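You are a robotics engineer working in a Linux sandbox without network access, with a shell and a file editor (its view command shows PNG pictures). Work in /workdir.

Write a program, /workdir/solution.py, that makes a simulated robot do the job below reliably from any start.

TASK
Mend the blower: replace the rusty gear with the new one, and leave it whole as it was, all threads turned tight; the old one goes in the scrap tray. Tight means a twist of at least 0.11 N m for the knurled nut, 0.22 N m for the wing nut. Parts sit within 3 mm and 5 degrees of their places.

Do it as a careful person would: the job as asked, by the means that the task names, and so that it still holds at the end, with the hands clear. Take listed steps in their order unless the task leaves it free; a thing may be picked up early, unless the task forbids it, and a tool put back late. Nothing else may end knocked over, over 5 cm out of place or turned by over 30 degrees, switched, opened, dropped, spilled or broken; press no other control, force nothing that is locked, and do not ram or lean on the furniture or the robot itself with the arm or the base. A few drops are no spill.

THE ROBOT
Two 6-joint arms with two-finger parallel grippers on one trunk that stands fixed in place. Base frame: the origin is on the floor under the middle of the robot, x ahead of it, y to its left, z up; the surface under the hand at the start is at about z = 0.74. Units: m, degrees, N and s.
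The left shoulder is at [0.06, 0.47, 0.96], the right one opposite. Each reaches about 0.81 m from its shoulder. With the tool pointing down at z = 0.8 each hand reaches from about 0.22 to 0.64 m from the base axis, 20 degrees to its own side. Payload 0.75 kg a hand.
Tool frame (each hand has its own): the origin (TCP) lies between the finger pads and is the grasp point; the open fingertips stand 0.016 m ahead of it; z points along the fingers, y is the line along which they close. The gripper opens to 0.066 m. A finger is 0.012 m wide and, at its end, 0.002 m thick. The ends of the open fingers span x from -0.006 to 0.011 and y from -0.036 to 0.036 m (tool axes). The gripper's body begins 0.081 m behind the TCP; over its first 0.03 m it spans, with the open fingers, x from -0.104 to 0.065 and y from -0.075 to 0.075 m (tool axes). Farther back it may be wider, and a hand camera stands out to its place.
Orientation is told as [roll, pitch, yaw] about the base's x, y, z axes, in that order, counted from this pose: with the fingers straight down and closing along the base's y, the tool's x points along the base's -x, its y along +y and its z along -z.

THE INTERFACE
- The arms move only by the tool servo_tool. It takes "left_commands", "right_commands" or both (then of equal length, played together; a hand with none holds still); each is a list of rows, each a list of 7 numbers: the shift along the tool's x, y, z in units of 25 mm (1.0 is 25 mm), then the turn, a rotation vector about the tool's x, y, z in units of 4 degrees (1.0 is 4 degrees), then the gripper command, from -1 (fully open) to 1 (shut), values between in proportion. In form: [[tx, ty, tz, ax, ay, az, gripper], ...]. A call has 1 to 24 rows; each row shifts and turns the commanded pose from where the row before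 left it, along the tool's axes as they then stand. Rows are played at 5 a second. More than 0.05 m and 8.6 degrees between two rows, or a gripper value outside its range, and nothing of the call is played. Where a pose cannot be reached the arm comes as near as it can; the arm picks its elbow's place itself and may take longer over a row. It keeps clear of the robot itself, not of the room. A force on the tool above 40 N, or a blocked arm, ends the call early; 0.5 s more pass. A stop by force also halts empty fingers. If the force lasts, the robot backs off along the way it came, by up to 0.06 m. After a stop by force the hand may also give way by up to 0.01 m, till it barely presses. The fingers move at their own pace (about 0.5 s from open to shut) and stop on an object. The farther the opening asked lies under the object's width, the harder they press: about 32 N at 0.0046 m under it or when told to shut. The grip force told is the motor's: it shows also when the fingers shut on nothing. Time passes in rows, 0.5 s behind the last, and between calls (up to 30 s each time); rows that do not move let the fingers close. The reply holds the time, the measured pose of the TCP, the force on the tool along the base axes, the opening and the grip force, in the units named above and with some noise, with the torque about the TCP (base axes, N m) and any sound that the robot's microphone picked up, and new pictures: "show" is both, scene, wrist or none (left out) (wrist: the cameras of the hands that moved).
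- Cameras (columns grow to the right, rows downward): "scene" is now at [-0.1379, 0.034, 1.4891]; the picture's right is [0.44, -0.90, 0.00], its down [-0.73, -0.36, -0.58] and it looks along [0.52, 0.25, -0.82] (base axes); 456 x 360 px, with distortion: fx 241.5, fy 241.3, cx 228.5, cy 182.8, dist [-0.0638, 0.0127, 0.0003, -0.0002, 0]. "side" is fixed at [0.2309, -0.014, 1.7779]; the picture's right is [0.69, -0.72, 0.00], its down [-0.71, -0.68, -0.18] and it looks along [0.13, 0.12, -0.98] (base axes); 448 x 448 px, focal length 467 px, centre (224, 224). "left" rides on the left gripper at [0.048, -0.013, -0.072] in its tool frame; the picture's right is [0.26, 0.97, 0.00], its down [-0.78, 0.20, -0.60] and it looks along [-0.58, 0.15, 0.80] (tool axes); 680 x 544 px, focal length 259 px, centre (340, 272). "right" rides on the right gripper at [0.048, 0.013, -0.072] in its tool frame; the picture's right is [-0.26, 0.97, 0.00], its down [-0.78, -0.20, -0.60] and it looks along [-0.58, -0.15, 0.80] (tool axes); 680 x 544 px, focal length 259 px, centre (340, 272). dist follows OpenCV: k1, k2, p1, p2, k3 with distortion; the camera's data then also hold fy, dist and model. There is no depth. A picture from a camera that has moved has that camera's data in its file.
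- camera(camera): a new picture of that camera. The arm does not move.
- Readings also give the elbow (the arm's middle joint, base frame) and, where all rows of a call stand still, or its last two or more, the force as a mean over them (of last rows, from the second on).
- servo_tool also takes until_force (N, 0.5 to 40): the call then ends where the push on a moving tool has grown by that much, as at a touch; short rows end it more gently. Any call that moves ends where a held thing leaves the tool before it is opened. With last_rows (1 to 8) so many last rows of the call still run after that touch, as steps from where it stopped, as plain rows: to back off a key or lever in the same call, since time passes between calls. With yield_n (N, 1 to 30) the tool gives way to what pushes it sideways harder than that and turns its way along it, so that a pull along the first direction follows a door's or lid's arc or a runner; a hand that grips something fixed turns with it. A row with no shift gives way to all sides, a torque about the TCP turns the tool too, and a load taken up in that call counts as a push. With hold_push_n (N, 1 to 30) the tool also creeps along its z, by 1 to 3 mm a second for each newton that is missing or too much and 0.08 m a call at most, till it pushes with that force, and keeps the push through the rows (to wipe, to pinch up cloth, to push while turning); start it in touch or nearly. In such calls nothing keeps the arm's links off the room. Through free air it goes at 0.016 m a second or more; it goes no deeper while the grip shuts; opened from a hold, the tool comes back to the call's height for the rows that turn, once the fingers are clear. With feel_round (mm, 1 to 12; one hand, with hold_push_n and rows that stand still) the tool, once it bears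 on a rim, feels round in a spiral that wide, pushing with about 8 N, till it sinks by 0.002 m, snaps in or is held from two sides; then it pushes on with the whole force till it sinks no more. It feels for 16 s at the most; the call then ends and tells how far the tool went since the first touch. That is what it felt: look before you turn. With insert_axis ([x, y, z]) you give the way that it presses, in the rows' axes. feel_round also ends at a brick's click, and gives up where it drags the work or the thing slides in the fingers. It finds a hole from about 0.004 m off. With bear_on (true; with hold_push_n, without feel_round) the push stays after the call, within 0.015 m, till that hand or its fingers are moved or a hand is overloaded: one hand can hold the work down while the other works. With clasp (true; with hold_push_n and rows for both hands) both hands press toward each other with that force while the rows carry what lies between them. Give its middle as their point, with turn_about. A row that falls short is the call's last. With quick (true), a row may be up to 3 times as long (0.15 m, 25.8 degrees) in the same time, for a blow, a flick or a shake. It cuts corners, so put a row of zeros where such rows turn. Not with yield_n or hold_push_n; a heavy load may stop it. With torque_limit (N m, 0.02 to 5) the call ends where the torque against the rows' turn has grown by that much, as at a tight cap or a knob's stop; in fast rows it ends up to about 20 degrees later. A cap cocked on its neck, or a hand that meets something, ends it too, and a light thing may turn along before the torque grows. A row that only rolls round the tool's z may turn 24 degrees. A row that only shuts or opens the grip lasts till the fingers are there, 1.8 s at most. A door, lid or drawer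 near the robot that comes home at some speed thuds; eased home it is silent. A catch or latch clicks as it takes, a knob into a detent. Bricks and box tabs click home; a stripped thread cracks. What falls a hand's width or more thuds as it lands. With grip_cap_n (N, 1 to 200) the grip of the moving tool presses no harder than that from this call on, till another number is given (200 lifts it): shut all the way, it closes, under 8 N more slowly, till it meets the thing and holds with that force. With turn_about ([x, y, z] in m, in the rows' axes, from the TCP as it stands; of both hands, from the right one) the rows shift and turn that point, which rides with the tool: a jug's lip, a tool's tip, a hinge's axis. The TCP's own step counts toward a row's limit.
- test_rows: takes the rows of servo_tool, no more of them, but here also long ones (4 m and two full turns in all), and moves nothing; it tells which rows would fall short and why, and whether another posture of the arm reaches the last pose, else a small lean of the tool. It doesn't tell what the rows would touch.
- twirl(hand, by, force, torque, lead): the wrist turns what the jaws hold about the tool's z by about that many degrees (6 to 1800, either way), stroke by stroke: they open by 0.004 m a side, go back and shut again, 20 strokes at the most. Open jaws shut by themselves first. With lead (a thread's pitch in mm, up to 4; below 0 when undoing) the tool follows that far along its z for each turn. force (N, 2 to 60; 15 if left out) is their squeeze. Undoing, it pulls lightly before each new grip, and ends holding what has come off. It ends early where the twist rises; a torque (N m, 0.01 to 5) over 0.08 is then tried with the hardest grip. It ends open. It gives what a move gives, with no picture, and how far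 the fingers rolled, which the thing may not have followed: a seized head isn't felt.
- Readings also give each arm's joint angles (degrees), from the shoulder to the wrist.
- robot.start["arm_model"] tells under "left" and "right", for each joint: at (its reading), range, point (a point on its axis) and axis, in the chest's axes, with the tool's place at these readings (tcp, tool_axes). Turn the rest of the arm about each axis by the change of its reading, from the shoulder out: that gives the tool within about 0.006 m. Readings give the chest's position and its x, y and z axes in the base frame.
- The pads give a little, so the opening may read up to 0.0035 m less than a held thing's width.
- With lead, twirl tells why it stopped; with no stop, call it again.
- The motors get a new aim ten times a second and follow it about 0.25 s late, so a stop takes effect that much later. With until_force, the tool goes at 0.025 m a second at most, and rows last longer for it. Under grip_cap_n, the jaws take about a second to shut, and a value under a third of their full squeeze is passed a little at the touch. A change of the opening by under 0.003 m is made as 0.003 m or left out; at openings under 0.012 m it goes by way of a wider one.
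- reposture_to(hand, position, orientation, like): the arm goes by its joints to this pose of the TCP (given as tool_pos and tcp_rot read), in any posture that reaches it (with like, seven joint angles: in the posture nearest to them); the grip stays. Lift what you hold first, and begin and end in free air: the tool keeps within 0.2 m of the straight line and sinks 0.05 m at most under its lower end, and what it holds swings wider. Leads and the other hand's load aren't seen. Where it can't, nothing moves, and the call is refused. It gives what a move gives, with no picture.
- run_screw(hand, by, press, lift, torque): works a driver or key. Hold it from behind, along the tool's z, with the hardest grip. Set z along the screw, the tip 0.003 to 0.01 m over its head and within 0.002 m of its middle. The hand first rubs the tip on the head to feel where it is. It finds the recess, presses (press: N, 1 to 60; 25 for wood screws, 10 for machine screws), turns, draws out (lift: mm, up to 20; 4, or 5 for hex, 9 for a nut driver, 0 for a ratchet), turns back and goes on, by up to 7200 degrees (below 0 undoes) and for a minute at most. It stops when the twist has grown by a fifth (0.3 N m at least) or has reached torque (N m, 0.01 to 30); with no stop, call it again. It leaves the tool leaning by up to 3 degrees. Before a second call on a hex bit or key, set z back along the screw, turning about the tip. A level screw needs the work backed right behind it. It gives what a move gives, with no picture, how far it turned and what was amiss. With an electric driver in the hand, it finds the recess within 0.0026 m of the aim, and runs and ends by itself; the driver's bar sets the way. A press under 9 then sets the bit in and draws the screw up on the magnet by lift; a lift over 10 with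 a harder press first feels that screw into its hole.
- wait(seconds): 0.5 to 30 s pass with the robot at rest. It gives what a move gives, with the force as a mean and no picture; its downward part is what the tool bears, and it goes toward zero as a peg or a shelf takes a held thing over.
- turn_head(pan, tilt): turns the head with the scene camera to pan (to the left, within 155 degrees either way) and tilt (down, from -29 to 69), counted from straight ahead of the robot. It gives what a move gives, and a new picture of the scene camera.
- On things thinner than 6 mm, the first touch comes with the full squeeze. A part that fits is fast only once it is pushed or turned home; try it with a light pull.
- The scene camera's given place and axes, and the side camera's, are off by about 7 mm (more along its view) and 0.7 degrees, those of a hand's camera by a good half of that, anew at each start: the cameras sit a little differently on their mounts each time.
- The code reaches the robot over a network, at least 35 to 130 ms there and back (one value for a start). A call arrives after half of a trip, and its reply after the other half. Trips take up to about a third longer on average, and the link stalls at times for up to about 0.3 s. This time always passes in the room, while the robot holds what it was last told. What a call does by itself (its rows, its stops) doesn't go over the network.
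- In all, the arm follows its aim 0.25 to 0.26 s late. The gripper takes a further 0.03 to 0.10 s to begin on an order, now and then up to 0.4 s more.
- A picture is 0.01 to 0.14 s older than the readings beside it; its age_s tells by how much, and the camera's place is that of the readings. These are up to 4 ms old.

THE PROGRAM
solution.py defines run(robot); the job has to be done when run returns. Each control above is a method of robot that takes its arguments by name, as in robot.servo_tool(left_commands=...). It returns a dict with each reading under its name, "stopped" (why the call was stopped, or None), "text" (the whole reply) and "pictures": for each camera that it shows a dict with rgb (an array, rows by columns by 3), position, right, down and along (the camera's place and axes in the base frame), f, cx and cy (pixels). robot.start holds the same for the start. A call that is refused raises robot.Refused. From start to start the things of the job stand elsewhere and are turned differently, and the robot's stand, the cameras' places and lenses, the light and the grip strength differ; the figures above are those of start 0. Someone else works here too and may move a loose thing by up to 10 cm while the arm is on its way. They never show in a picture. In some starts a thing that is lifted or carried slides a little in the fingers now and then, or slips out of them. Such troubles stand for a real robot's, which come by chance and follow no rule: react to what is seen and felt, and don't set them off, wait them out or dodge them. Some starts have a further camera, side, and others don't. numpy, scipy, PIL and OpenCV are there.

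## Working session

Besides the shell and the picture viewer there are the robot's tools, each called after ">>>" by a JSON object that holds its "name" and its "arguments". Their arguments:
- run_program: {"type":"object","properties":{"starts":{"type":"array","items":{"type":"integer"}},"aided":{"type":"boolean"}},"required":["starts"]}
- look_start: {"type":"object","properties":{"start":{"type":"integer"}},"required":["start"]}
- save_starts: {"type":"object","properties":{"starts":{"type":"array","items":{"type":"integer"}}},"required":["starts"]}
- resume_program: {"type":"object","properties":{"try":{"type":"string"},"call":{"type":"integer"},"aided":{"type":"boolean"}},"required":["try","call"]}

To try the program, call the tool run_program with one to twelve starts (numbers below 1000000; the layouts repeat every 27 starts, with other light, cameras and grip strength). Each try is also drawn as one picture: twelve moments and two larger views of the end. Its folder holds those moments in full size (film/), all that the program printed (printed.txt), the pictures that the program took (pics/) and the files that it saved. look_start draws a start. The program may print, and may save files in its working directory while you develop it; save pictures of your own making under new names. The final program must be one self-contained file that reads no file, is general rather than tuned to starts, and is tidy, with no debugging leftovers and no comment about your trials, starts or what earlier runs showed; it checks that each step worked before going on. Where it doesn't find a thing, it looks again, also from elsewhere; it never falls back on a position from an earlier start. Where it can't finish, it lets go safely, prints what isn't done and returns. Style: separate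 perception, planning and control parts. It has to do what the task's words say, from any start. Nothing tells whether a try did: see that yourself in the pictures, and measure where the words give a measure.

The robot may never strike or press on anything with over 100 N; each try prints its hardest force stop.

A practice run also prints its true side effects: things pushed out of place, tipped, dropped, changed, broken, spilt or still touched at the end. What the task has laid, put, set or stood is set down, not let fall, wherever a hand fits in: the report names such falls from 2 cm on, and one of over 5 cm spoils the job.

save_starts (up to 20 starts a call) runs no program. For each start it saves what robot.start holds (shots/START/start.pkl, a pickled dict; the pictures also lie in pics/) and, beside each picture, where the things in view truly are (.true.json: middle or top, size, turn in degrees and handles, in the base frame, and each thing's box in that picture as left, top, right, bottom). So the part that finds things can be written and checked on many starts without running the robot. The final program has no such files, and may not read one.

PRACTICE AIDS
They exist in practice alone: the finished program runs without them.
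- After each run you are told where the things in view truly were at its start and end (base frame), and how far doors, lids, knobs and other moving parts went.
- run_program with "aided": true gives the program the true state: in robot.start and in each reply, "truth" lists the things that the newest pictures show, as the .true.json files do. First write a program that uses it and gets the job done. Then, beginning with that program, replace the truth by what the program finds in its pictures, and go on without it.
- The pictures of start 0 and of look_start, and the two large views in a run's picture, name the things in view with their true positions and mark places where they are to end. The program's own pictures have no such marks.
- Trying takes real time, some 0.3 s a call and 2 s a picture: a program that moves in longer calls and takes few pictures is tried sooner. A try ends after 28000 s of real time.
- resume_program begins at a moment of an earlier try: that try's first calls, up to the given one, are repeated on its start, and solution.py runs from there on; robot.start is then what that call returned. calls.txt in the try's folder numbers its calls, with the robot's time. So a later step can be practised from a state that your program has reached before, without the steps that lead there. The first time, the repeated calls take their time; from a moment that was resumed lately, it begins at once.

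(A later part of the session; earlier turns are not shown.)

```bash
cd /workdir; sed -n 215,290p runs/048_start10/printed.txt | cut -c1-220; echo ......; sed -n 362,530p runs/048_start10/printed.txt | cut -c1-200
```

```text
    grip 17.5 sq 33.2
  unwound 2043 tool [ 69.3  -0.8 119.5] sw 169 lean 1.1 op 17.5 push -1.5 Tz -0.08 z 100.5
   #64 housing doubt 0.1 sup 0.92 len 1022 [-0.4  0.3  0. ] [-0.  0. -0.] cpu 0.0
   #64 outer wing nut sup 0.80 len 330 col 0.78 d [ 0. -0. -0.] [ 0.  -0.  -0.6] at [ 70.   -0.  100.5] yaw -117.6 tilt 0.0
    lower True n=5 miss [ 0.5 -0.8  0.4  0. ] tool [ 69.5  -0.8 119.6] sw -10 lean 0.8 op 29.6 push 1.6 Tz 0.05
    settle True n=3 miss [-0.5  0.5  1.3  0.1] tool [ 70.2   0.7 118.7] sw -11 lean 1.3 op 29.6 push -1.5 Tz -0.01
    grip 17.5 sq 33.2
  unwound 2222 tool [ 69.   -2.  118.8] sw 169 lean 0.8 op 17.5 push -0.6 Tz -0.04 z 101.1
    lift True tool [ 69.3  -2.5 128.2] sw 169 lean 1.0 op 17.5 push -10.5 Tz -0.03
   #65 outer wing nut (held) sup 0.85 len 363 col 0.71 d [-0.6 -0.2 -0. ] [-0.6 -0.6 -0.2] at [ 70.2  -1.1 110.5] yaw 61.6 tilt 1.1
 park None [call 439 t 541]
   #66 outer wing nut (held) sup 0.81 len 367 col 0.71 d [-0.2 -0.1 -0.2] [-0.3  0.1 -0. ] at [ 70.8  -2.8 164.5] yaw 61.3 tilt 1.4
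   #68 outer wing nut (held) sup 0.77 len 345 col 0.72 d [-0.1 -0.1 -0.5] [-0.1 -0.3  0.3] at [203.1 -39.3  21.2] yaw -5.3 tilt 0.3
   [448]  ["left hand out of reach, approached as far as the arm can: row 1 (row 1: the arm would meet the robot's body; short by 0.005 m and 0.0 degrees)"]
    lower False n=3 miss [ 1.  -0.9 -9.3  0.2] tool [202.2 -38.4  27.7] sw 121 lean 1.2 op 17.5 push 0.4 Tz -0.04
   #69 outer wing nut sup 0.71 len 274 col 0.76 d [ 1.9  0.9 -5.5] [ 0.  -0.  -0.7] at [205.7 -36.    3.8] yaw -6.6 tilt 0.0
Done: take off the outer wing nut.
SAVED s05 call 452 t 554.2
 grasp gear bridge [call 452 t 554]
   #70 housing doubt 0.1 sup 0.93 len 1128 [-0.5 -0.4 -0.4] [-0.  -0.1  0.3] cpu 0.1
   #70 gear bridge sup 0.95 len 468 col 0.80 d [-0.  -0.1 -0.1] [ 0.7 -0.1  0. ] at [-8.  -0.1 85.9] yaw 0.0 tilt 0.7
    lower True n=5 miss [-0.1 -0.9 -0.3  0. ] tool [ -8.8  -0.7 107.4] sw 95 lean 0.3 op 53.8 push 1.5 Tz 0.07
   #71 housing doubt 0.1 sup 0.93 len 1008 [-0.1 -0.   0.4] [ 0.  -0.1  0.1] cpu 0.0
   #71 gear bridge sup 0.90 len 447 col 0.76 d [0.1 0.1 0.1] [ 0.3 -0.2  0. ] at [-8.  -0.1 86. ] yaw 0.0 tilt 1.0
    lower True n=1 miss [ 1.3 -0.9 -0.1  0.2] tool [ -8.2  -1.9 103.4] sw 95 lean 0.6 op 53.8 push 0.9 Tz 0.03
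    settle True n=5 miss [ 0.6 -0.3  0.9 -0.6] tool [ -8.   -1.1 102.4] sw 96 lean 0.1 op 53.8 push -1.7 Tz 0.04
    grip 37.8 sq 33.3
    lift True tool [ -9.5  -0.9 106.8] sw 95 lean 0.3 op 37.8 push -17.2 Tz 0.03
    lift True tool [ -9.7  -2.2 167. ] sw 95 lean 1.2 op 37.8 push -14.2 Tz -0.05
 park None [call 477 t 581]
   #72 gear bridge (held) sup 0.90 len 777 col 0.81 d [-0.3 -0.2 -0.3] [-0.3  0.4 -0.1] at [ -8.9  -4.  160.9] yaw -0.1 tilt 1.2
   #74 gear bridge (held) sup 0.97 len 1000 col 0.86 d [0.1 0.1 0.3] [ 0.3 -0.2  0. ] at [-325.4   -0.2   17.2] yaw 66.6 tilt 0.3
    lower False n=5 miss [-1.1 -0.  -1.3  0.1] tool [-328.3    0.9   17.6] sw 121 lean 0.4 op 37.8 push 6.8 Tz 0.07
   #75 gear bridge sup 0.92 len 963 col 0.88 d [-0.1 -0.1 -0.6] [-0.  -0.2  0. ] at [-327.8    1.5    0.9] yaw 66.7 tilt 0.2
Done: take off the gear bridge.
SAVED s06 call 492 t 596.4
 grasp crank wheel [call 492 t 596]
   #76 housing doubt 0.1 sup 0.77 len 1044 [ 0.4 -0.4  0.1] [ 0.  -0.  -0.1] cpu 0.1
   #76 crank wheel sup 0.74 len 332 col 0.77 d [-0.1 -0.1  0.4] [ 0.5  0.2 -1.2] at [-40.1  -0.1  62.4] yaw -1.2 tilt 0.6
    lower True n=5 miss [ 0.4 -0.3  0.7  0.3] tool [-39.9  -1.1 127.7] sw 120 lean 0.6 op 39.8 push 0.1 Tz 0.03
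   #77 housing doubt 0.1 sup 0.83 len 1128 [-0.4 -0.2  0.2] [ 0.   0.1 -0.1] cpu 0.0
   #77 crank wheel sup 0.73 len 428 col 0.76 d [-0.1 -0.   0.2] [-0.  -0.   0.4] at [-40.2  -0.2  62.6] yaw -0.9 tilt 0.5
    lower True n=2 miss [-0.5  0.3  0.1  0.2] tool [-40.   -0.2 124.6] sw 120 lean 0.3 op 39.8 push 1.4 Tz -0.04
    settle True n=0 miss [-0.5  0.3  0.1  0.2] tool [-40.   -0.2 124.6] sw 120 lean 0.3 op 39.8 push 1.4 Tz -0.04
    grip 23.0 sq 32.9
    lift False tool [-39.9  -0.5 124.5] sw 120 lean 0.4 op 23.0 push -17.2 Tz 0.02
Trouble: the crank wheel does not come off.
SAVED t01 call 508 t 615.9
 recover [call 508 t 616]
    lift False tool [-39.9  -0.6 124.8] sw 120 lean 0.5 op 23.0 push -20.2 Tz 0.03
 grasp crank wheel [call 514 t 622]
   #78 housing doubt 0.1 sup 0.79 len 1023 [ 0.1 -0.1 -0.1] [ 0. -0. -0.] cpu 0.0
   #78 crank wheel sup 0.73 len 317 col 0.78 d [ 0.1 -0.1 -0.3] [0.3 0.3 0.6] at [-39.9  -0.1  63.2] yaw -0.3 tilt 0.4
    lower True n=5 miss [-0.6 -0.5 -0.5  0.2] tool [-40.3  -0.2 129.6] sw 119 lean 0.2 op 40.2 push 1.6 Tz 0.11
   #79 housing doubt 0.1 sup 0.83 len 1127 [-0.3  0.2  0.1] [0.1 0.  0. ] cpu 0.0
   #79 crank wheel sup 0.69 len 391 col 0.76 d [-0.1  0.1 -0.1] [ 0.2 -0.1 -0.8] at [-40.1  -0.1  63. ] yaw -1.1 tilt 0.5
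    lower True n=2 miss [-0.2 -0.3  0.6  0.2] tool [-40.2  -0.6 124.5] sw 119 lean 0.3 op 40.2 push 2.1 Tz 0.03
    settle True n=0 miss [-0.2 -0.3  0.6  0.2] tool [-40.2  -0.6 124.5] sw 119 lean 0.3 op 40.2 push 2.1 Tz 0.03
    grip 23.0 sq 32.6
    lift False tool [-40.   -0.8 124.2] sw 119 lean 0.4 op 23.0 push -19.2 Tz -0.03
Trouble: the crank wheel does not come off.
SAVED t02 call 529 t 636.8
 recover [call 529 t 637]
    lift True tool [-40.1  -0.9 127.7] sw 119 lean 0.4 op 23.0 push -21.2 Tz -0.02
    lift True tool [-40.1  -0.8 211.6] sw 119 lean 0.9 op 23.0 push -13.3 Tz -0.02
 park [call 532 t 643]
   #80 crank wheel (held) sup 0.77 len 444 col 0.80 d [-0.3 -0.5 -1.6] [ 0.2 -0.1 -0.2] at [-40.   -1.8 159.2] yaw -1.4 tilt 0.7
   #82 crank wheel (held) sup 0.68 len 397 col 0.68 d [ 0.  -0.1 -0.3] [-0.  -0.3  0.5] at [-307.8 -208.4   18. ] yaw 57.7 tilt 0.5
    lower False n=6 miss [-1.4  0.1  0.9  0.1] tool [-311.1 -207.2   61.7] sw 120 lean 0.9 op 23.0 push 8.1 Tz 0.09
   #83 crank wheel sup 0.75 len 390 col 0.75 d [-0.1 -0.5 -0.1] [ 0.2 -0.  -0.1] at [-310.  -207.5   -1. ] yaw 57.0 tilt 0.2
Done: take off the crank wheel.
SAVED s07 call 550 t 665.7
 grasp rusty gear [call 550 t 666]
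   #84 housing doubt 0.1 sup 0.85 len 1257 [-0.2 -0.6 -1. ] [-0.  -0.1  0.2] cpu 0.1
   #84 rusty gear sup 0.65 len 211 col 0.78 d [-0.  -0.1  0.6] [-0.1  0.3  0.1] at [ 0.5 -0.1 52.6] yaw 0.1 tilt 0.4
    lower True n=5 miss [ 1.  -0.5 -0.3  0.2] tool [ 0.8 -1.1 93.3] sw 96 lean 0.7 op 30.0 push 1.0 Tz 0.08
......
SAVED s10 call 677 t 804.5
 find gear bridge [call 677 t 804]
   #109 gear bridge sup 0.94 len 1053 col 0.81 d [ 0.5  0.7 -1.7] [ 0.  -0.1  0.2] at [-328.     2.5   -1. ] yaw 66.8 tilt 0.1
 grasp gear bridge [call 682 t 812]
   #110 gear bridge sup 0.99 len 1087 col 0.78 d [0.4 0.2 0.6] [-0.1 -0.1  0.1] at [-328.     2.9   -0.4] yaw 66.9 tilt 0.2
    lower True n=5 miss [-0.5 -0.3  0.1 -0. ] tool [-328.5    3.2   20.7] sw -59 lean 0.5 op 53.4 push 1.9 Tz 0.06
   #111 gear bridge sup 0.98 len 1131 col 0.74 d [ 0.1 -0.   0.1] [-0.1 -0.2  0. ] at [-328.     3.    -0.3] yaw 66.9 tilt 0.2
    lower True n=1 miss [ 0.8 -0.4  0.4 -0. ] tool [-327.9    2.1   16.7] sw -59 lean 0.3 op 53.4 push 1.1 Tz 0.02
    settle True n=1 miss [ 0.7 -0.4  0.4 -0. ] tool [-328.     2.2   16.7] sw -59 lean 0.3 op 53.4 push 2.1 Tz 0.03
    grip 37.4 sq 33.8
   #112 gear bridge (held) sup 0.98 len 1048 col 0.72 d [-0.   0.1 -0.2] [-0.4 -0.   0.1] at [-325.5    0.3    6.3] yaw 67.1 tilt 1.1
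 put_on gear bridge 0.0 [call 698 t 833]
   #113 housing doubt 0.1 sup 0.93 len 895 [ 1.5  0.2 -0.1] [ 0.  -0.2  0. ] cpu 0.1
   #113 gear bridge (held) sup 0.97 len 845 col 0.82 d [0.1 0.  0.2] [ 0.4 -0.1 -0. ] at [-10.   -1.4 157.3] yaw 0.0 tilt 0.4
   #114 housing doubt 0.1 sup 0.92 len 883 [-0.3 -0.1 -0.1] [-0.  0.  0.] cpu 0.0
   #114 gear bridge (held) sup 0.97 len 806 col 0.82 d [-0.  0.  0.] [ 0.3 -0.   0. ] at [ -9.5  -1.8 148.4] yaw -0.1 tilt 0.2
 pass_gate 129.6 [call 703 t 841]
    lower True n=4 miss [-0.3 -0.4  0.4 -0.2] tool [ -9.2  -0.1 148.9] sw -85 lean 0.2 op 37.4 push -3.1 Tz -0.03
   #115 housing doubt 0.1 sup 0.92 len 941 [-0.   0.3  0.1] [ 0.   0.1 -0. ] cpu 0.0
   #115 gear bridge (held) sup 0.95 len 792 col 0.82 d [-0.  0.  0.] [ 0.3 -0.   0. ] at [ -8.6  -0.1 132.1] yaw 0.3 tilt 0.6
    settle False n=8 miss [-1.1  1.2  0.1  0.2] tool [ -8.1   1.3 149.3] sw -85 lean 0.4 op 37.4 push -13.2 Tz 0.03
   #116 housing doubt 0.1 sup 0.92 len 866 [0.  0.  0.1] [-0.  -0.   0.1] cpu 0.0
   #116 gear bridge (held) sup 0.96 len 820 col 0.82 d [-0.  0. -0.] [ 0.1  0.  -0. ] at [ -7.5   1.6 132.5] yaw -0.3 tilt 0.9
    settle True n=4 miss [-0.  -0.2 -0.5 -0.1] tool [ -8.7  -0.3 149.8] sw -85 lean 0.1 op 37.4 push -11.7 Tz 0.00
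   #117 housing doubt 0.1 sup 0.92 len 885 [-0.1 -0.2 -0. ] [-0.  0.  0.] cpu 0.0
   #117 gear bridge (held) sup 0.96 len 799 col 0.82 d [ 0.  0. -0.] [0.1 0.  0. ] at [ -8.    0.1 133.1] yaw 0.1 tilt 0.7
    lower True n=3 miss [ 0.   0.1 -0.3 -0.4] tool [ -8.5  -0.1 142.6] sw -85 lean 0.2 op 37.4 push -4.2 Tz -0.03
 pass_gate 118.0 [call 725 t 857]
    lower True n=3 miss [ 0.7 -0.4 -0.1  0.1] tool [ -8.6  -0.9 137.8] sw -85 lean 0.3 op 37.4 push -1.7 Tz -0.02
   #118 housing doubt 0.1 sup 0.91 len 881 [ 0.2 -0.  -0.1] [ 0. -0.  0.] cpu 0.0
   #118 gear bridge (held) sup 0.93 len 773 col 0.82 d [ 0.  -0.  -0.2] [-0.3 -0.1 -0.1] at [ -8.1  -0.8 120.9] yaw -0.2 tilt 0.2
    settle False n=8 miss [-0.5  0.4 -0.4  0. ] tool [ -8.6   0.5 138.4] sw -85 lean 0.2 op 37.4 push -11.8 Tz 0.01
   #119 housing doubt 0.1 sup 0.92 len 888 [0.1 0.1 0.2] [-0.  0.  0.] cpu 0.0
   #119 gear bridge (held) sup 0.92 len 775 col 0.83 d [ 0. -0. -0.] [-0.1 -0.  -0. ] at [ -8.    0.5 121.2] yaw -0.1 tilt 0.3
    settle False n=8 miss [-0.   0.5 -1.3  0.1] tool [ -8.3   0.2 139.3] sw -85 lean 0.2 op 37.4 push -13.3 Tz -0.08
   #120 housing doubt 0.1 sup 0.90 len 871 [-0.2  0.  -0.1] [-0.  0. -0.] cpu 0.0
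   #120 gear bridge (held) sup 0.90 len 750 col 0.84 d [ 0.  0. -0.] [0. 0. 0.] at [ -7.4   0.3 122.3] yaw -0.0 tilt 0.3
    settle False n=8 miss [ 0.2 -0.2  0.3  0.2] tool [ -8.8  -0.3 137.8] sw -86 lean 0.4 op 37.4 push -4.0 Tz -0.03
    lower False n=3 miss [-0.4  0.4 -3.9 -0. ] tool [ -8.5   0.4 134.9] sw -85 lean 0.2 op 37.4 push 4.1 Tz 0.01
   #121 housing doubt 0.1 sup 0.93 len 895 [0.1 0.1 0.1] [ 0.  0. -0.] cpu 0.0
   #121 gear bridge (held) sup 0.93 len 767 col 0.83 d [-0.1 -0.   0.1] [-0.1  0.2 -0. ] at [ -8.    0.5 117.9] yaw 0.0 tilt 0.1
    lift True tool [ -9.2  -1.6 138.9] sw -85 lean 0.6 op 37.4 push -12.7 Tz -0.03
    lower True n=2 miss [ 0.1 -0.6  0.7  0.2] tool [ -9.1  -0.3 137.3] sw -85 lean 0.4 op 37.4 push -2.2 Tz -0.01
   #122 housing doubt 0.1 sup 0.91 len 880 [ 0.3 -0.  -0. ] [ 0. -0.  0.] cpu 0.0
   #122 gear bridge (held) sup 0.92 len 766 col 0.82 d [-0. -0.  0.] [-0.3  0.3 -0. ] at [ -8.6  -0.3 120.4] yaw -0.2 tilt 0.7
    settle False n=8 miss [ 0.1 -0.6  0.6 -0.2] tool [ -9.1  -0.3 137.3] sw -85 lean 0.6 op 37.4 push -4.8 Tz -0.02
   #123 housing doubt 0.1 sup 0.93 len 900 [-0.3 -0.1  0. ] [-0.   0.1 -0. ] cpu 0.0
   #123 gear bridge (held) sup 0.91 len 753 col 0.83 d [ 0.  0. -0.] [ 0.1 -0.  -0. ] at [ -8.2  -0.3 120.3] yaw 0.2 tilt 0.7
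    lower False n=5 miss [-0.8  0.2 -3.4 -0.1] tool [ -9.2   1.3 134.3] sw -85 lean 0.2 op 37.4 push 6.7 Tz 0.03
   #124 housing doubt 0.1 sup 0.91 len 877 [ 0.4  0.3 -0.4] [ 0. -0. -0.] cpu 0.0
   #124 gear bridge (held) sup 0.92 len 761 col 0.83 d [-0.1  0.   0. ] [0.1 0.1 0.1] at [ -8.9   1.3 117.7] yaw 0.1 tilt 0.2
    lift True tool [ -9.2   2.1 140.7] sw -85 lean 0.1 op 37.4 push -14.6 Tz -0.05
    lower True n=2 miss [-1.1  1.2 -0.2  0.1] tool [ -8.1   1.4 138.1] sw -85 lean 0.1 op 37.4 push -2.1 Tz -0.01
   #125 housing doubt 0.1 sup 0.91 len 872 [0.  0.3 0.3] [0.1 0.  0. ] cpu 0.0
   #125 gear bridge (held) sup 0.93 len 788 col 0.81 d [ 0.1  0.  -0.1] [-0. -0. -0.] at [ -7.4   1.3 120.8] yaw -0.1 tilt 0.3
    settle True n=1 miss [-0.1 -0.2  1.2 -0.2] tool [ -8.9   0.1 136.8] sw -85 lean 0.6 op 37.4 push -4.7 Tz -0.04
   #126 housing doubt 0.1 sup 0.92 len 888 [-0.1 -0.4 -0.1] [-0.1  0.  -0. ] cpu 0.0
   #126 gear bridge (held) sup 0.94 len 784 col 0.82 d [-0.  -0.   0.1] [ 0.  0. -0.] at [ -8.1   0.3 119.9] yaw 0.2 tilt 0.5
    lower False n=3 miss [-1.4 -0.9 -3.9 -0.3] tool [-10.6   0.5 134.9] sw -85 lean 0.6 op 37.4 push 4.3 Tz 0.09
   #127 housing doubt 0.1 sup 0.91 len 885 [-0.2  0.1  0.1] [ 0.  0. -0.] cpu 0.0
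   #127 gear bridge (held) sup 0.90 len 724 col 0.82 d [-0.  -0.   0.1] [0.  0.1 0. ] at [ -9.9   0.3 117.9] yaw 0.3 tilt 0.7
    lift True tool [-12.3  -0.  139.7] sw -86 lean 0.7 op 37.4 push -13.1 Tz 0.01
    lower True n=1 miss [-1.7  0.3 -0.4 -0. ] tool [ -9.2   1.7 138.3] sw -85 lean 0.3 op 37.4 push -2.8 Tz -0.06
   #128 housing doubt 0.1 sup 0.92 len 882 [ 0.6 -0.1 -0.1] [-0. -0. -0.] cpu 0.0
   #128 gear bridge (held) sup 0.92 len 781 col 0.83 d [ 0.   0.1 -0.1] [ 0.1 -0.1 -0. ] at [ -9.    1.8 121.3] yaw -0.0 tilt 0.4
    settle False n=8 miss [1.4 0.3 0.8 0.2] tool [ -7.6  -0.8 137.3] sw -85 lean 1.2 op 37.4 push -3.2 Tz -0.02
   #129 housing doubt 0.1 sup 0.91 len 880 [-0.1 -0.1  0. ] [ 0.  0. -0.] cpu 0.0
   #129 gear bridge (held) sup 0.90 len 722 col 0.82 d [ 0.  -0.  -0.1] [-0.3  0.   0. ] at [ -6.9  -1.  120.2] yaw -0.2 tilt 1.4
    settle True n=5 miss [ 0.   0.1  0.8 -0.1] tool [ -8.5   0.2 137.2] sw -85 lean 0.9 op 37.4 push -5.1 Tz -0.04
   #130 housing doubt 0.1 sup 0.91 len 870 [0.  0.1 0.2] [0. 0. 0.] cpu 0.0
   #130 gear bridge (held) sup 0.91 len 757 col 0.82 d [-0.  -0.   0.1] [-0.2  0.  -0. ] at [ -7.9  -0.1 120.1] yaw 0.1 tilt 1.3
    lower False n=6 miss [-1.4  0.9 -2.2  0.1] tool [ -8.2   1.2 133.2] sw -85 lean 0.7 op 37.8 push 4.7 Tz 0.11
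   #131 housing doubt 0.1 sup 0.91 len 864 [-0.2  0.2 -0.2] [ 0.  0. -0.] cpu 0.0
   #131 gear bridge (held) sup 0.90 len 726 col 0.81 d [-0.2 -0.  -0.1] [ 0.1  2.2 -0. ] at [ -7.6   0.9 116.2] yaw -0.2 tilt 2.8
    lift True tool [ -8.   1. 140.] sw -85 lean 0.4 op 37.4 push -13.1 Tz 0.00
    lower True n=1 miss [-2.5  0.5 -0.3 -0.1] tool [ -9.3   2.5 138.4] sw -85 lean 0.3 op 37.4 push -2.6 Tz 0.01
   #132 housing doubt 0.1 sup 0.93 len 882 [ 0.4 -0.5 -0.4] [-0.1 -0.1  0. ] cpu 0.0
   #132 gear bridge (held) sup 0.90 len 754 col 0.81 d [-0.1  0.   0. ] [-0.2  0.8  0. ] at [ -9.1   2.8 121.7] yaw 0.1 tilt 3.3
    settle False n=8 miss [-0.3 -1.6  0.7 -0.1] tool [ -9.8  -0.2 137.4] sw -85 lean 1.3 op 37.4 push -3.2 Tz 0.00
   #133 housing doubt 0.1 sup 0.91 len 891 [-0.3  0.6  0.1] [ 0.1  0.1 -0. ] cpu 0.0
   #133 gear bridge (held) sup 0.88 len 694 col 0.81 d [ 0.  -0.  -0.1] [-0.1 -0.   0. ] at [ -9.3  -0.9 120.1] yaw 0.1 tilt 3.8
    settle True n=5 miss [ 0.  -0.2  1.  -0.1] tool [ -8.6   0.1 137.1] sw -85 lean 1.2 op 37.4 push -2.9 Tz 0.01
   #134 housing doubt 0.1 sup 0.92 len 883 [ 0.  -0.1  0.2] [-0.  0. -0.] cpu 0.0
   #134 gear bridge (held) sup 0.91 len 729 col 0.80 d [ 0.  0. -0.] [ 0.2 -0.  -0.1] at [ -8.1  -0.1 119.8] yaw 0.1 tilt 3.5
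    lower False n=4 miss [-0.9  0.  -1.9 -0. ] tool [ -8.2   1.3 133.1] sw -85 lean 0.9 op 37.4 push 4.1 Tz 0.02
   #135 housing doubt 0.1 sup 0.90 len 850 [ 0.2 -0.2 -0.1] [-0. -0.  0.] cpu 0.0
   #135 gear bridge (held) sup 0.91 len 729 col 0.81 d [-0.1  0.   0. ] [0.1 0.1 0. ] at [ -8.    1.3 116. ] yaw 0.0 tilt 3.6
    lift True tool [ -8.8   1.2 140.1] sw -85 lean 0.6 op 37.4 push -15.0 Tz 0.00
Trouble: the gear bridge does not go onto its pins.
SAVED t03 call 862 t 958.0
 recover [call 862 t 958]
    lift True tool [ -8.6   0.2 145. ] sw -85 lean 0.7 op 37.4 push -14.2 Tz -0.03
    lift True tool [ -9.6  -1.9 167.9] sw -85 lean 1.4 op 37.4 push -13.0 Tz 0.02
 park [call 865 t 962]
   #136 gear bridge (held) sup 0.95 len 825 col 0.81 d [-0.   0.   0.2] [-0.2  0.3  0. ] at [ -9.8  -3.5 166.1] yaw -0.0 tilt 4.4
   #138 gear bridge (held) sup 0.98 len 1023 col 0.73 d [-0.   0.1 -0.3] [0.4 0.  0.1] at [-324.2 -205.    17.7] yaw 88.1 tilt 0.1
    lower False n=5 miss [ 0.2  0.2 -0.2  0.1] tool [-323.  -206.5   17.1] sw -66 lean 3.5 op 37.8 push 15.1 Tz -0.08
   #139 gear bridge sup 0.98 len 1051 col 0.77 d [ 0.2 -0.2 -0.4] [-0.1 -0.1 -0.1] at [-322.9 -205.1   -0.2] yaw 88.0 tilt 0.2
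 find gear bridge [call 882 t 982]
   #140 gear bridge sup 1.00 len 1135 col 0.79 d [-0.4 -0.3 -0.6] [ 0.1 -0.1 -0.2] at [-322.6 -205.5   -0.8] yaw 87.8 tilt 0.1
 grasp gear bridge [call 885 t 985]
   #141 gear bridge sup 0.99 len 1092 col 0.76 d [ 0.3  0.5 -0. ] [-0.2 -0.1  0.1] at [-323.1 -205.2   -0.8] yaw 87.9 tilt 0.2
    lower True n=5 miss [ 1.   0.5  0.6 -0.2] tool [-322.1 -205.8   19.8] sw -59 lean 0.1 op 53.4 push 0.8 Tz 0.01
   #142 gear bridge sup 0.98 len 1134 col 0.76 d [ 0.1 -0.3  0.2] [-0.1 -0.2  0. ] at [-322.8 -205.    -0.6] yaw 87.9 tilt 0.2
    lower True n=1 miss [ 1.2  0.6  0.1 -0.1] tool [-321.7 -205.8   16.6] sw -59 lean 0.1 op 53.4 push 0.8 Tz -0.03
    settle True n=1 miss [ 0.2 -0.   0.1 -0.1] tool [-322.7 -205.2   16.6] sw -59 lean 0.1 op 53.8 push 4.6 Tz -0.02
    grip 37.4 sq 32.4
   #143 gear bridge (held) sup 0.97 len 1046 col 0.73 d [0.2 0.2 0.1] [-0.1 -0.3  0. ] at [-318.7 -206.9    9.9] yaw 87.9 tilt 1.2
 put_on gear bridge 0.0 [call 899 t 999]
   #144 housing doubt 0.1 sup 0.92 len 871 [ 0.9  0.3 -0.2] [ 0.  -0.1 -0.1] cpu 0.1
   #144 gear bridge (held) sup 0.95 len 834 col 0.81 d [ 0.  -0.   0.2] [ 0.  -0.  -0.1] at [ -8.1  -1.9 158.8] yaw -0.0 tilt 0.7
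   #145 housing doubt 0.1 sup 0.93 len 904 [-0.5 -0.2 -0.2] [-0.   0.   0.1] cpu 0.0
   #145 gear bridge (held) sup 0.94 len 798 col 0.83 d [-0.1 -0.   0.2] [0.1 0.1 0.1] at [ -7.3  -0.4 148.5] yaw -0.1 tilt 0.6
 pass_gate 129.6 [call 904 t 1008]
    lower True n=4 miss [ 0.4 -0.8  0.3 -0. ] tool [ -8.4  -0.7 148.9] sw -85 lean 0.6 op 37.4 push -2.2 Tz -0.02
   #146 housing doubt 0.1 sup 0.93 len 891 [-0.2 -0.2  0.3] [-0.  0.  0.] cpu 0.0
   #146 gear bridge (held) sup 0.95 len 778 col 0.82 d [ 0.1  0.1 -0.2] [ 0.3 -0.1 -0. ] at [ -8.2  -0.5 131.9] yaw -0.0 tilt 0.2
    settle False n=8 miss [-0.1 -0.4  1.2  0.3] tool [ -8.4  -0.2 148.2] sw -85 lean 0.5 op 37.4 push -12.4 Tz 0.04
   #147 housing doubt 0.1 sup 0.93 len 911 [ 0.2 -0.1  0.2] [-0.  0. -0.] cpu 0.0
   #147 gear bridge (held) sup 0.94 len 789 col 0.83 d [-0.  0. -0.] [0.1 0.  0. ] at [ -8.6  -0.  131.3] yaw -0.3 tilt 0.2
    settle False n=8 miss [ 0.4 -0.8  0.2  0.3] tool [ -8.5  -0.8 149.1] sw -85 lean 0.3 op 37.4 push -12.1 Tz -0.01
   #148 housing doubt 0.1 sup 0.92 len 886 [-0.   0.3 -0.3] [ 0. -0. -0.] cpu 0.0
   #148 gear bridge (held) sup 0.94 len 766 col 0.81 d [-0. -0.  0.] [-0.  0.  0.] at [ -8.5  -1.  132.6] yaw -0.3 tilt 0.2
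    settle False n=8 miss [-0.5 -0.6 -1.4 -0.1] tool [ -8.8   0.  150.7] sw -85 lean 0.1 op 37.4 push -11.4 Tz -0.06
    lower True n=4 miss [-1.6  0.2  0.2 -0.1] tool [ -8.7   1.4 142.1] sw -85 lean 0.3 op 37.4 push -1.8 Tz -0.01
 pass_gate 118.0 [call 939 t 1034]
    lower True n=1 miss [-0.1 -0.7 -0.6 -0. ] tool [ -8.7  -0.3 138.3] sw -85 lean 0.6 op 37.4 push -3.1 Tz -0.01
   #149 housing doubt 0.1 sup 0.90 len 874 [ 0.  -0.3 -0. ] [-0.  0. -0.] cpu 0.0
   #149 gear bridge (held) sup 0.93 len 774 col 0.82 d [ 0.  -0.1 -0.2] [-0.6 -0.1 -0.1] at [ -8.7  -0.1 121.4] yaw -0.0 tilt 0.8
    settle True n=1 miss [ 0.2 -0.1 -0.3  0. ] tool [ -8.   -0.1 138.2] sw -85 lean 0.6 op 37.4 push -4.0 Tz -0.03
   #150 housing doubt 0.1 sup 0.92 len 880 [-0.   0.3  0.2] [0.1 0.  0.1] cpu 0.0
   #150 gear bridge (held) sup 0.94 len 784 col 0.81 d [ 0. -0. -0.] [ 0. -0.  0.] at [ -7.9  -0.4 121.2] yaw -0.0 tilt 0.8
    lower True n=4 miss [-0.4 -0.   0.5  0. ] tool [ -8.3   0.5 130.4] sw -85 lean 0.7 op 37.4 push -2.1 Tz 0.00
 pass_gate 104.0 [call 947 t 1039]
    lower True n=3 miss [-0.2 -0.2 -0.2 -0. ] tool [ -8.4   0.1 124.1] sw -85 lean 0.7 op 37.4 push -1.9 Tz 0.06
   #151 housing doubt 0.1 sup 0.93 len 859 [ 0.1 -0.  -0.1] [0. 0. 0.] cpu 0.0
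   #151 gear bridge (held) sup 0.86 len 561 col 0.81 d [-0.  -0.   0.1] [-0.   0.1 -0. ] at [ -8.4   0.1 107.3] yaw 0.0 tilt 1.0
    lower True n=3 miss [ 0.2 -0.5 -0.3  0.1] tool [ -8.4  -0.3 117.1] sw -85 lean 0.6 op 37.4 push -1.4 Tz 0.01
 pass_gate 93.0 [call 954 t 1044]
    lower True n=2 miss [-0.2 -0.2  0.   0. ] tool [ -8.3   0.2 112.8] sw -85 lean 0.6 op 37.4 push -2.1 Tz 0.02
   #152 housing doubt 0.1 sup 0.93 len 848 [0.  0.1 0. ] [ 0.1  0.  -0. ] cpu 0.0
   #152 gear bridge (held) sup 0.87 len 485 col 0.81 d [ 0. -0. -0.] [-0.1  0.   0.1] at [-8.3  0.  95.9] yaw 0.1 tilt 1.0
    lower True n=4 miss [0.5 0.5 0.2 0.4] tool [ -7.4  -0.  105.7] sw -85 lean 0.7 op 37.4 push -1.9 Tz 0.06
    lower False n=3 miss [-0.8  0.2  0.3 -0. ] tool [ -8.3   0.9 102.5] sw -85 lean 0.5 op 37.4 push 14.5 Tz -0.07
   #153 housing doubt 0.1 sup 0.93 len 903 [ 0.   0.3 -0.2] [0. 0. 0.] cpu 0.0
   #153 gear bridge (held) sup 0.87 len 447 col 0.80 d [-0.  -0.   0.1] [ 0.4  0.2 -0. ] at [-8.3  0.5 85.9] yaw -0.0 tilt 0.4
   #154 housing doubt 0.1 sup 0.89 len 1018 [ 0.  -0.2  0.1] [-0. -0.  0.] cpu 0.0
   #154 gear bridge sup 0.81 len 409 col 0.84 d [-0.3  0.5 -0.1] [-0.5 -0.1 -0.1] at [-8.3  0.5 86. ] yaw -0.1 tilt 0.5
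Done: put on the gear bridge.
SAVED s11 call 969 t 1055.4
 find outer wing nut [call 969 t 1055]
   #155 outer wing nut sup 0.82 len 255 col 0.68 d [-1.1 -0.2 -2.1] [ 0.  -0.   0.3] at [204.5 -36.6   1.4] yaw -6.4 tilt 0.0
 grasp outer wing nut [call 974 t 1062]
   #156 outer wing nut sup 0.82 len 318 col 0.63 d [ 0.6  0.7 -3.7] [ 0.  -0.1 -0.3] at [205.2 -36.   -2.3] yaw -6.7 tilt 0.1
   [986]  ["left hand out of reach, approached as far as the arm can: row 1 (row 1: the arm would meet the robot's body; short by 0.003 m and 0.0 degrees)"]
    lower False n=7 miss [-1.5 -1.1 -3.9  0. ] tool [203.5 -35.3  25.2] sw -61 lean 0.6 op 29.6 push 0.8 Tz 0.00
   #157 outer wing nut sup 0.77 len 361 col 0.62 d [-0.5 -0.3  1.9] [ 0.  -0.1  0.1] at [204.6 -36.2  -0.4] yaw -6.6 tilt 0.1
   [988]  ["left hand out of reach, approached as far as the arm can: row 1 (row 1: the arm would meet the robot's body; short by 0.003 m and 0.0 degrees)"]
    lower False n=1 miss [-1.2 -0.8 -5.9  0.1] tool [203.4 -35.6  25. ] sw -61 lean 0.5 op 29.6 push 0.3 Tz 0.03
   [989]  ["left hand out of reach, approached as far as the arm can: row 1 (row 1: the arm would meet the robot's body; short by 0.006 m and 0.0 degrees)"]
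   [990]  ["left hand out of reach, approached as far as the arm can: row 1 (row 1: the arm would meet the robot's body; short by 0.006 m and 0.0 degrees)"]
   [991]  ["left hand out of reach, approached as far as the arm can: row 1 (row 1: the arm would meet the robot's body; short by 0.006 m and 0.0 degrees)"]
   [992]  ["left hand out of reach, approached as far as the arm can: row 1 (row 1: the arm would meet the robot's body; short by 0.006 m and 0.0 degrees)"]
   [993]  ["left hand out of reach, approached as far as the arm can: row 1 (row 1: the arm would meet the robot's body; short by 0.005 m and 0.0 degrees)"]
   [994]  ["left hand out of reach, approached as far as the arm can: row 1 (row 1: the arm would meet the robot's body; short by 0.005 m and 0.0 degrees)"]
   [995]  ["left hand out of reach, approached as far as the arm can: row 1 (row 1: the arm would meet the robot's body; short by 0.005 m and 0.0 degrees)"]
   [996]  ["left hand out of reach, approached as far as the arm can: row 1 (row 1: the arm would meet the robot's body; short by 0.005 m and 0.0 degrees)"]
    settle False n=8 miss [-0.1 -1.4 -4.5  0.1] tool [203.4 -36.8  23.6] sw -61 lean 0.3 op 29.6 push -0.3 Tz -0.01
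Trouble: the hand did not get down to the outer wing nut.
```

```bash
cd /workdir; ls runs/048_start10 runs/048_start10/film | head -40; cat runs/048_start10/*.txt | grep -i -E "side effect|hardest" | head
```

```text
runs/048_start10:
calls.txt
film
film.png
log.pkl
pics
printed.txt
s00.state
s01.state
s02.state
s03.state
s04.state
s05.state
s06.state
s07.state
s08.state
s09.state
s10.state
s11.state
solution.py
t01.state
t02.state
t03.state
t04.state
t05.state
t06.state

runs/048_start10/film:
00_0s.png
01_43s.png
02_91s.png
03_134s.png
04_189s.png
05_263s.png
06_403s.png
07_559s.png
08_690s.png
09_808s.png
10_996s.png
11_1137s.png
```

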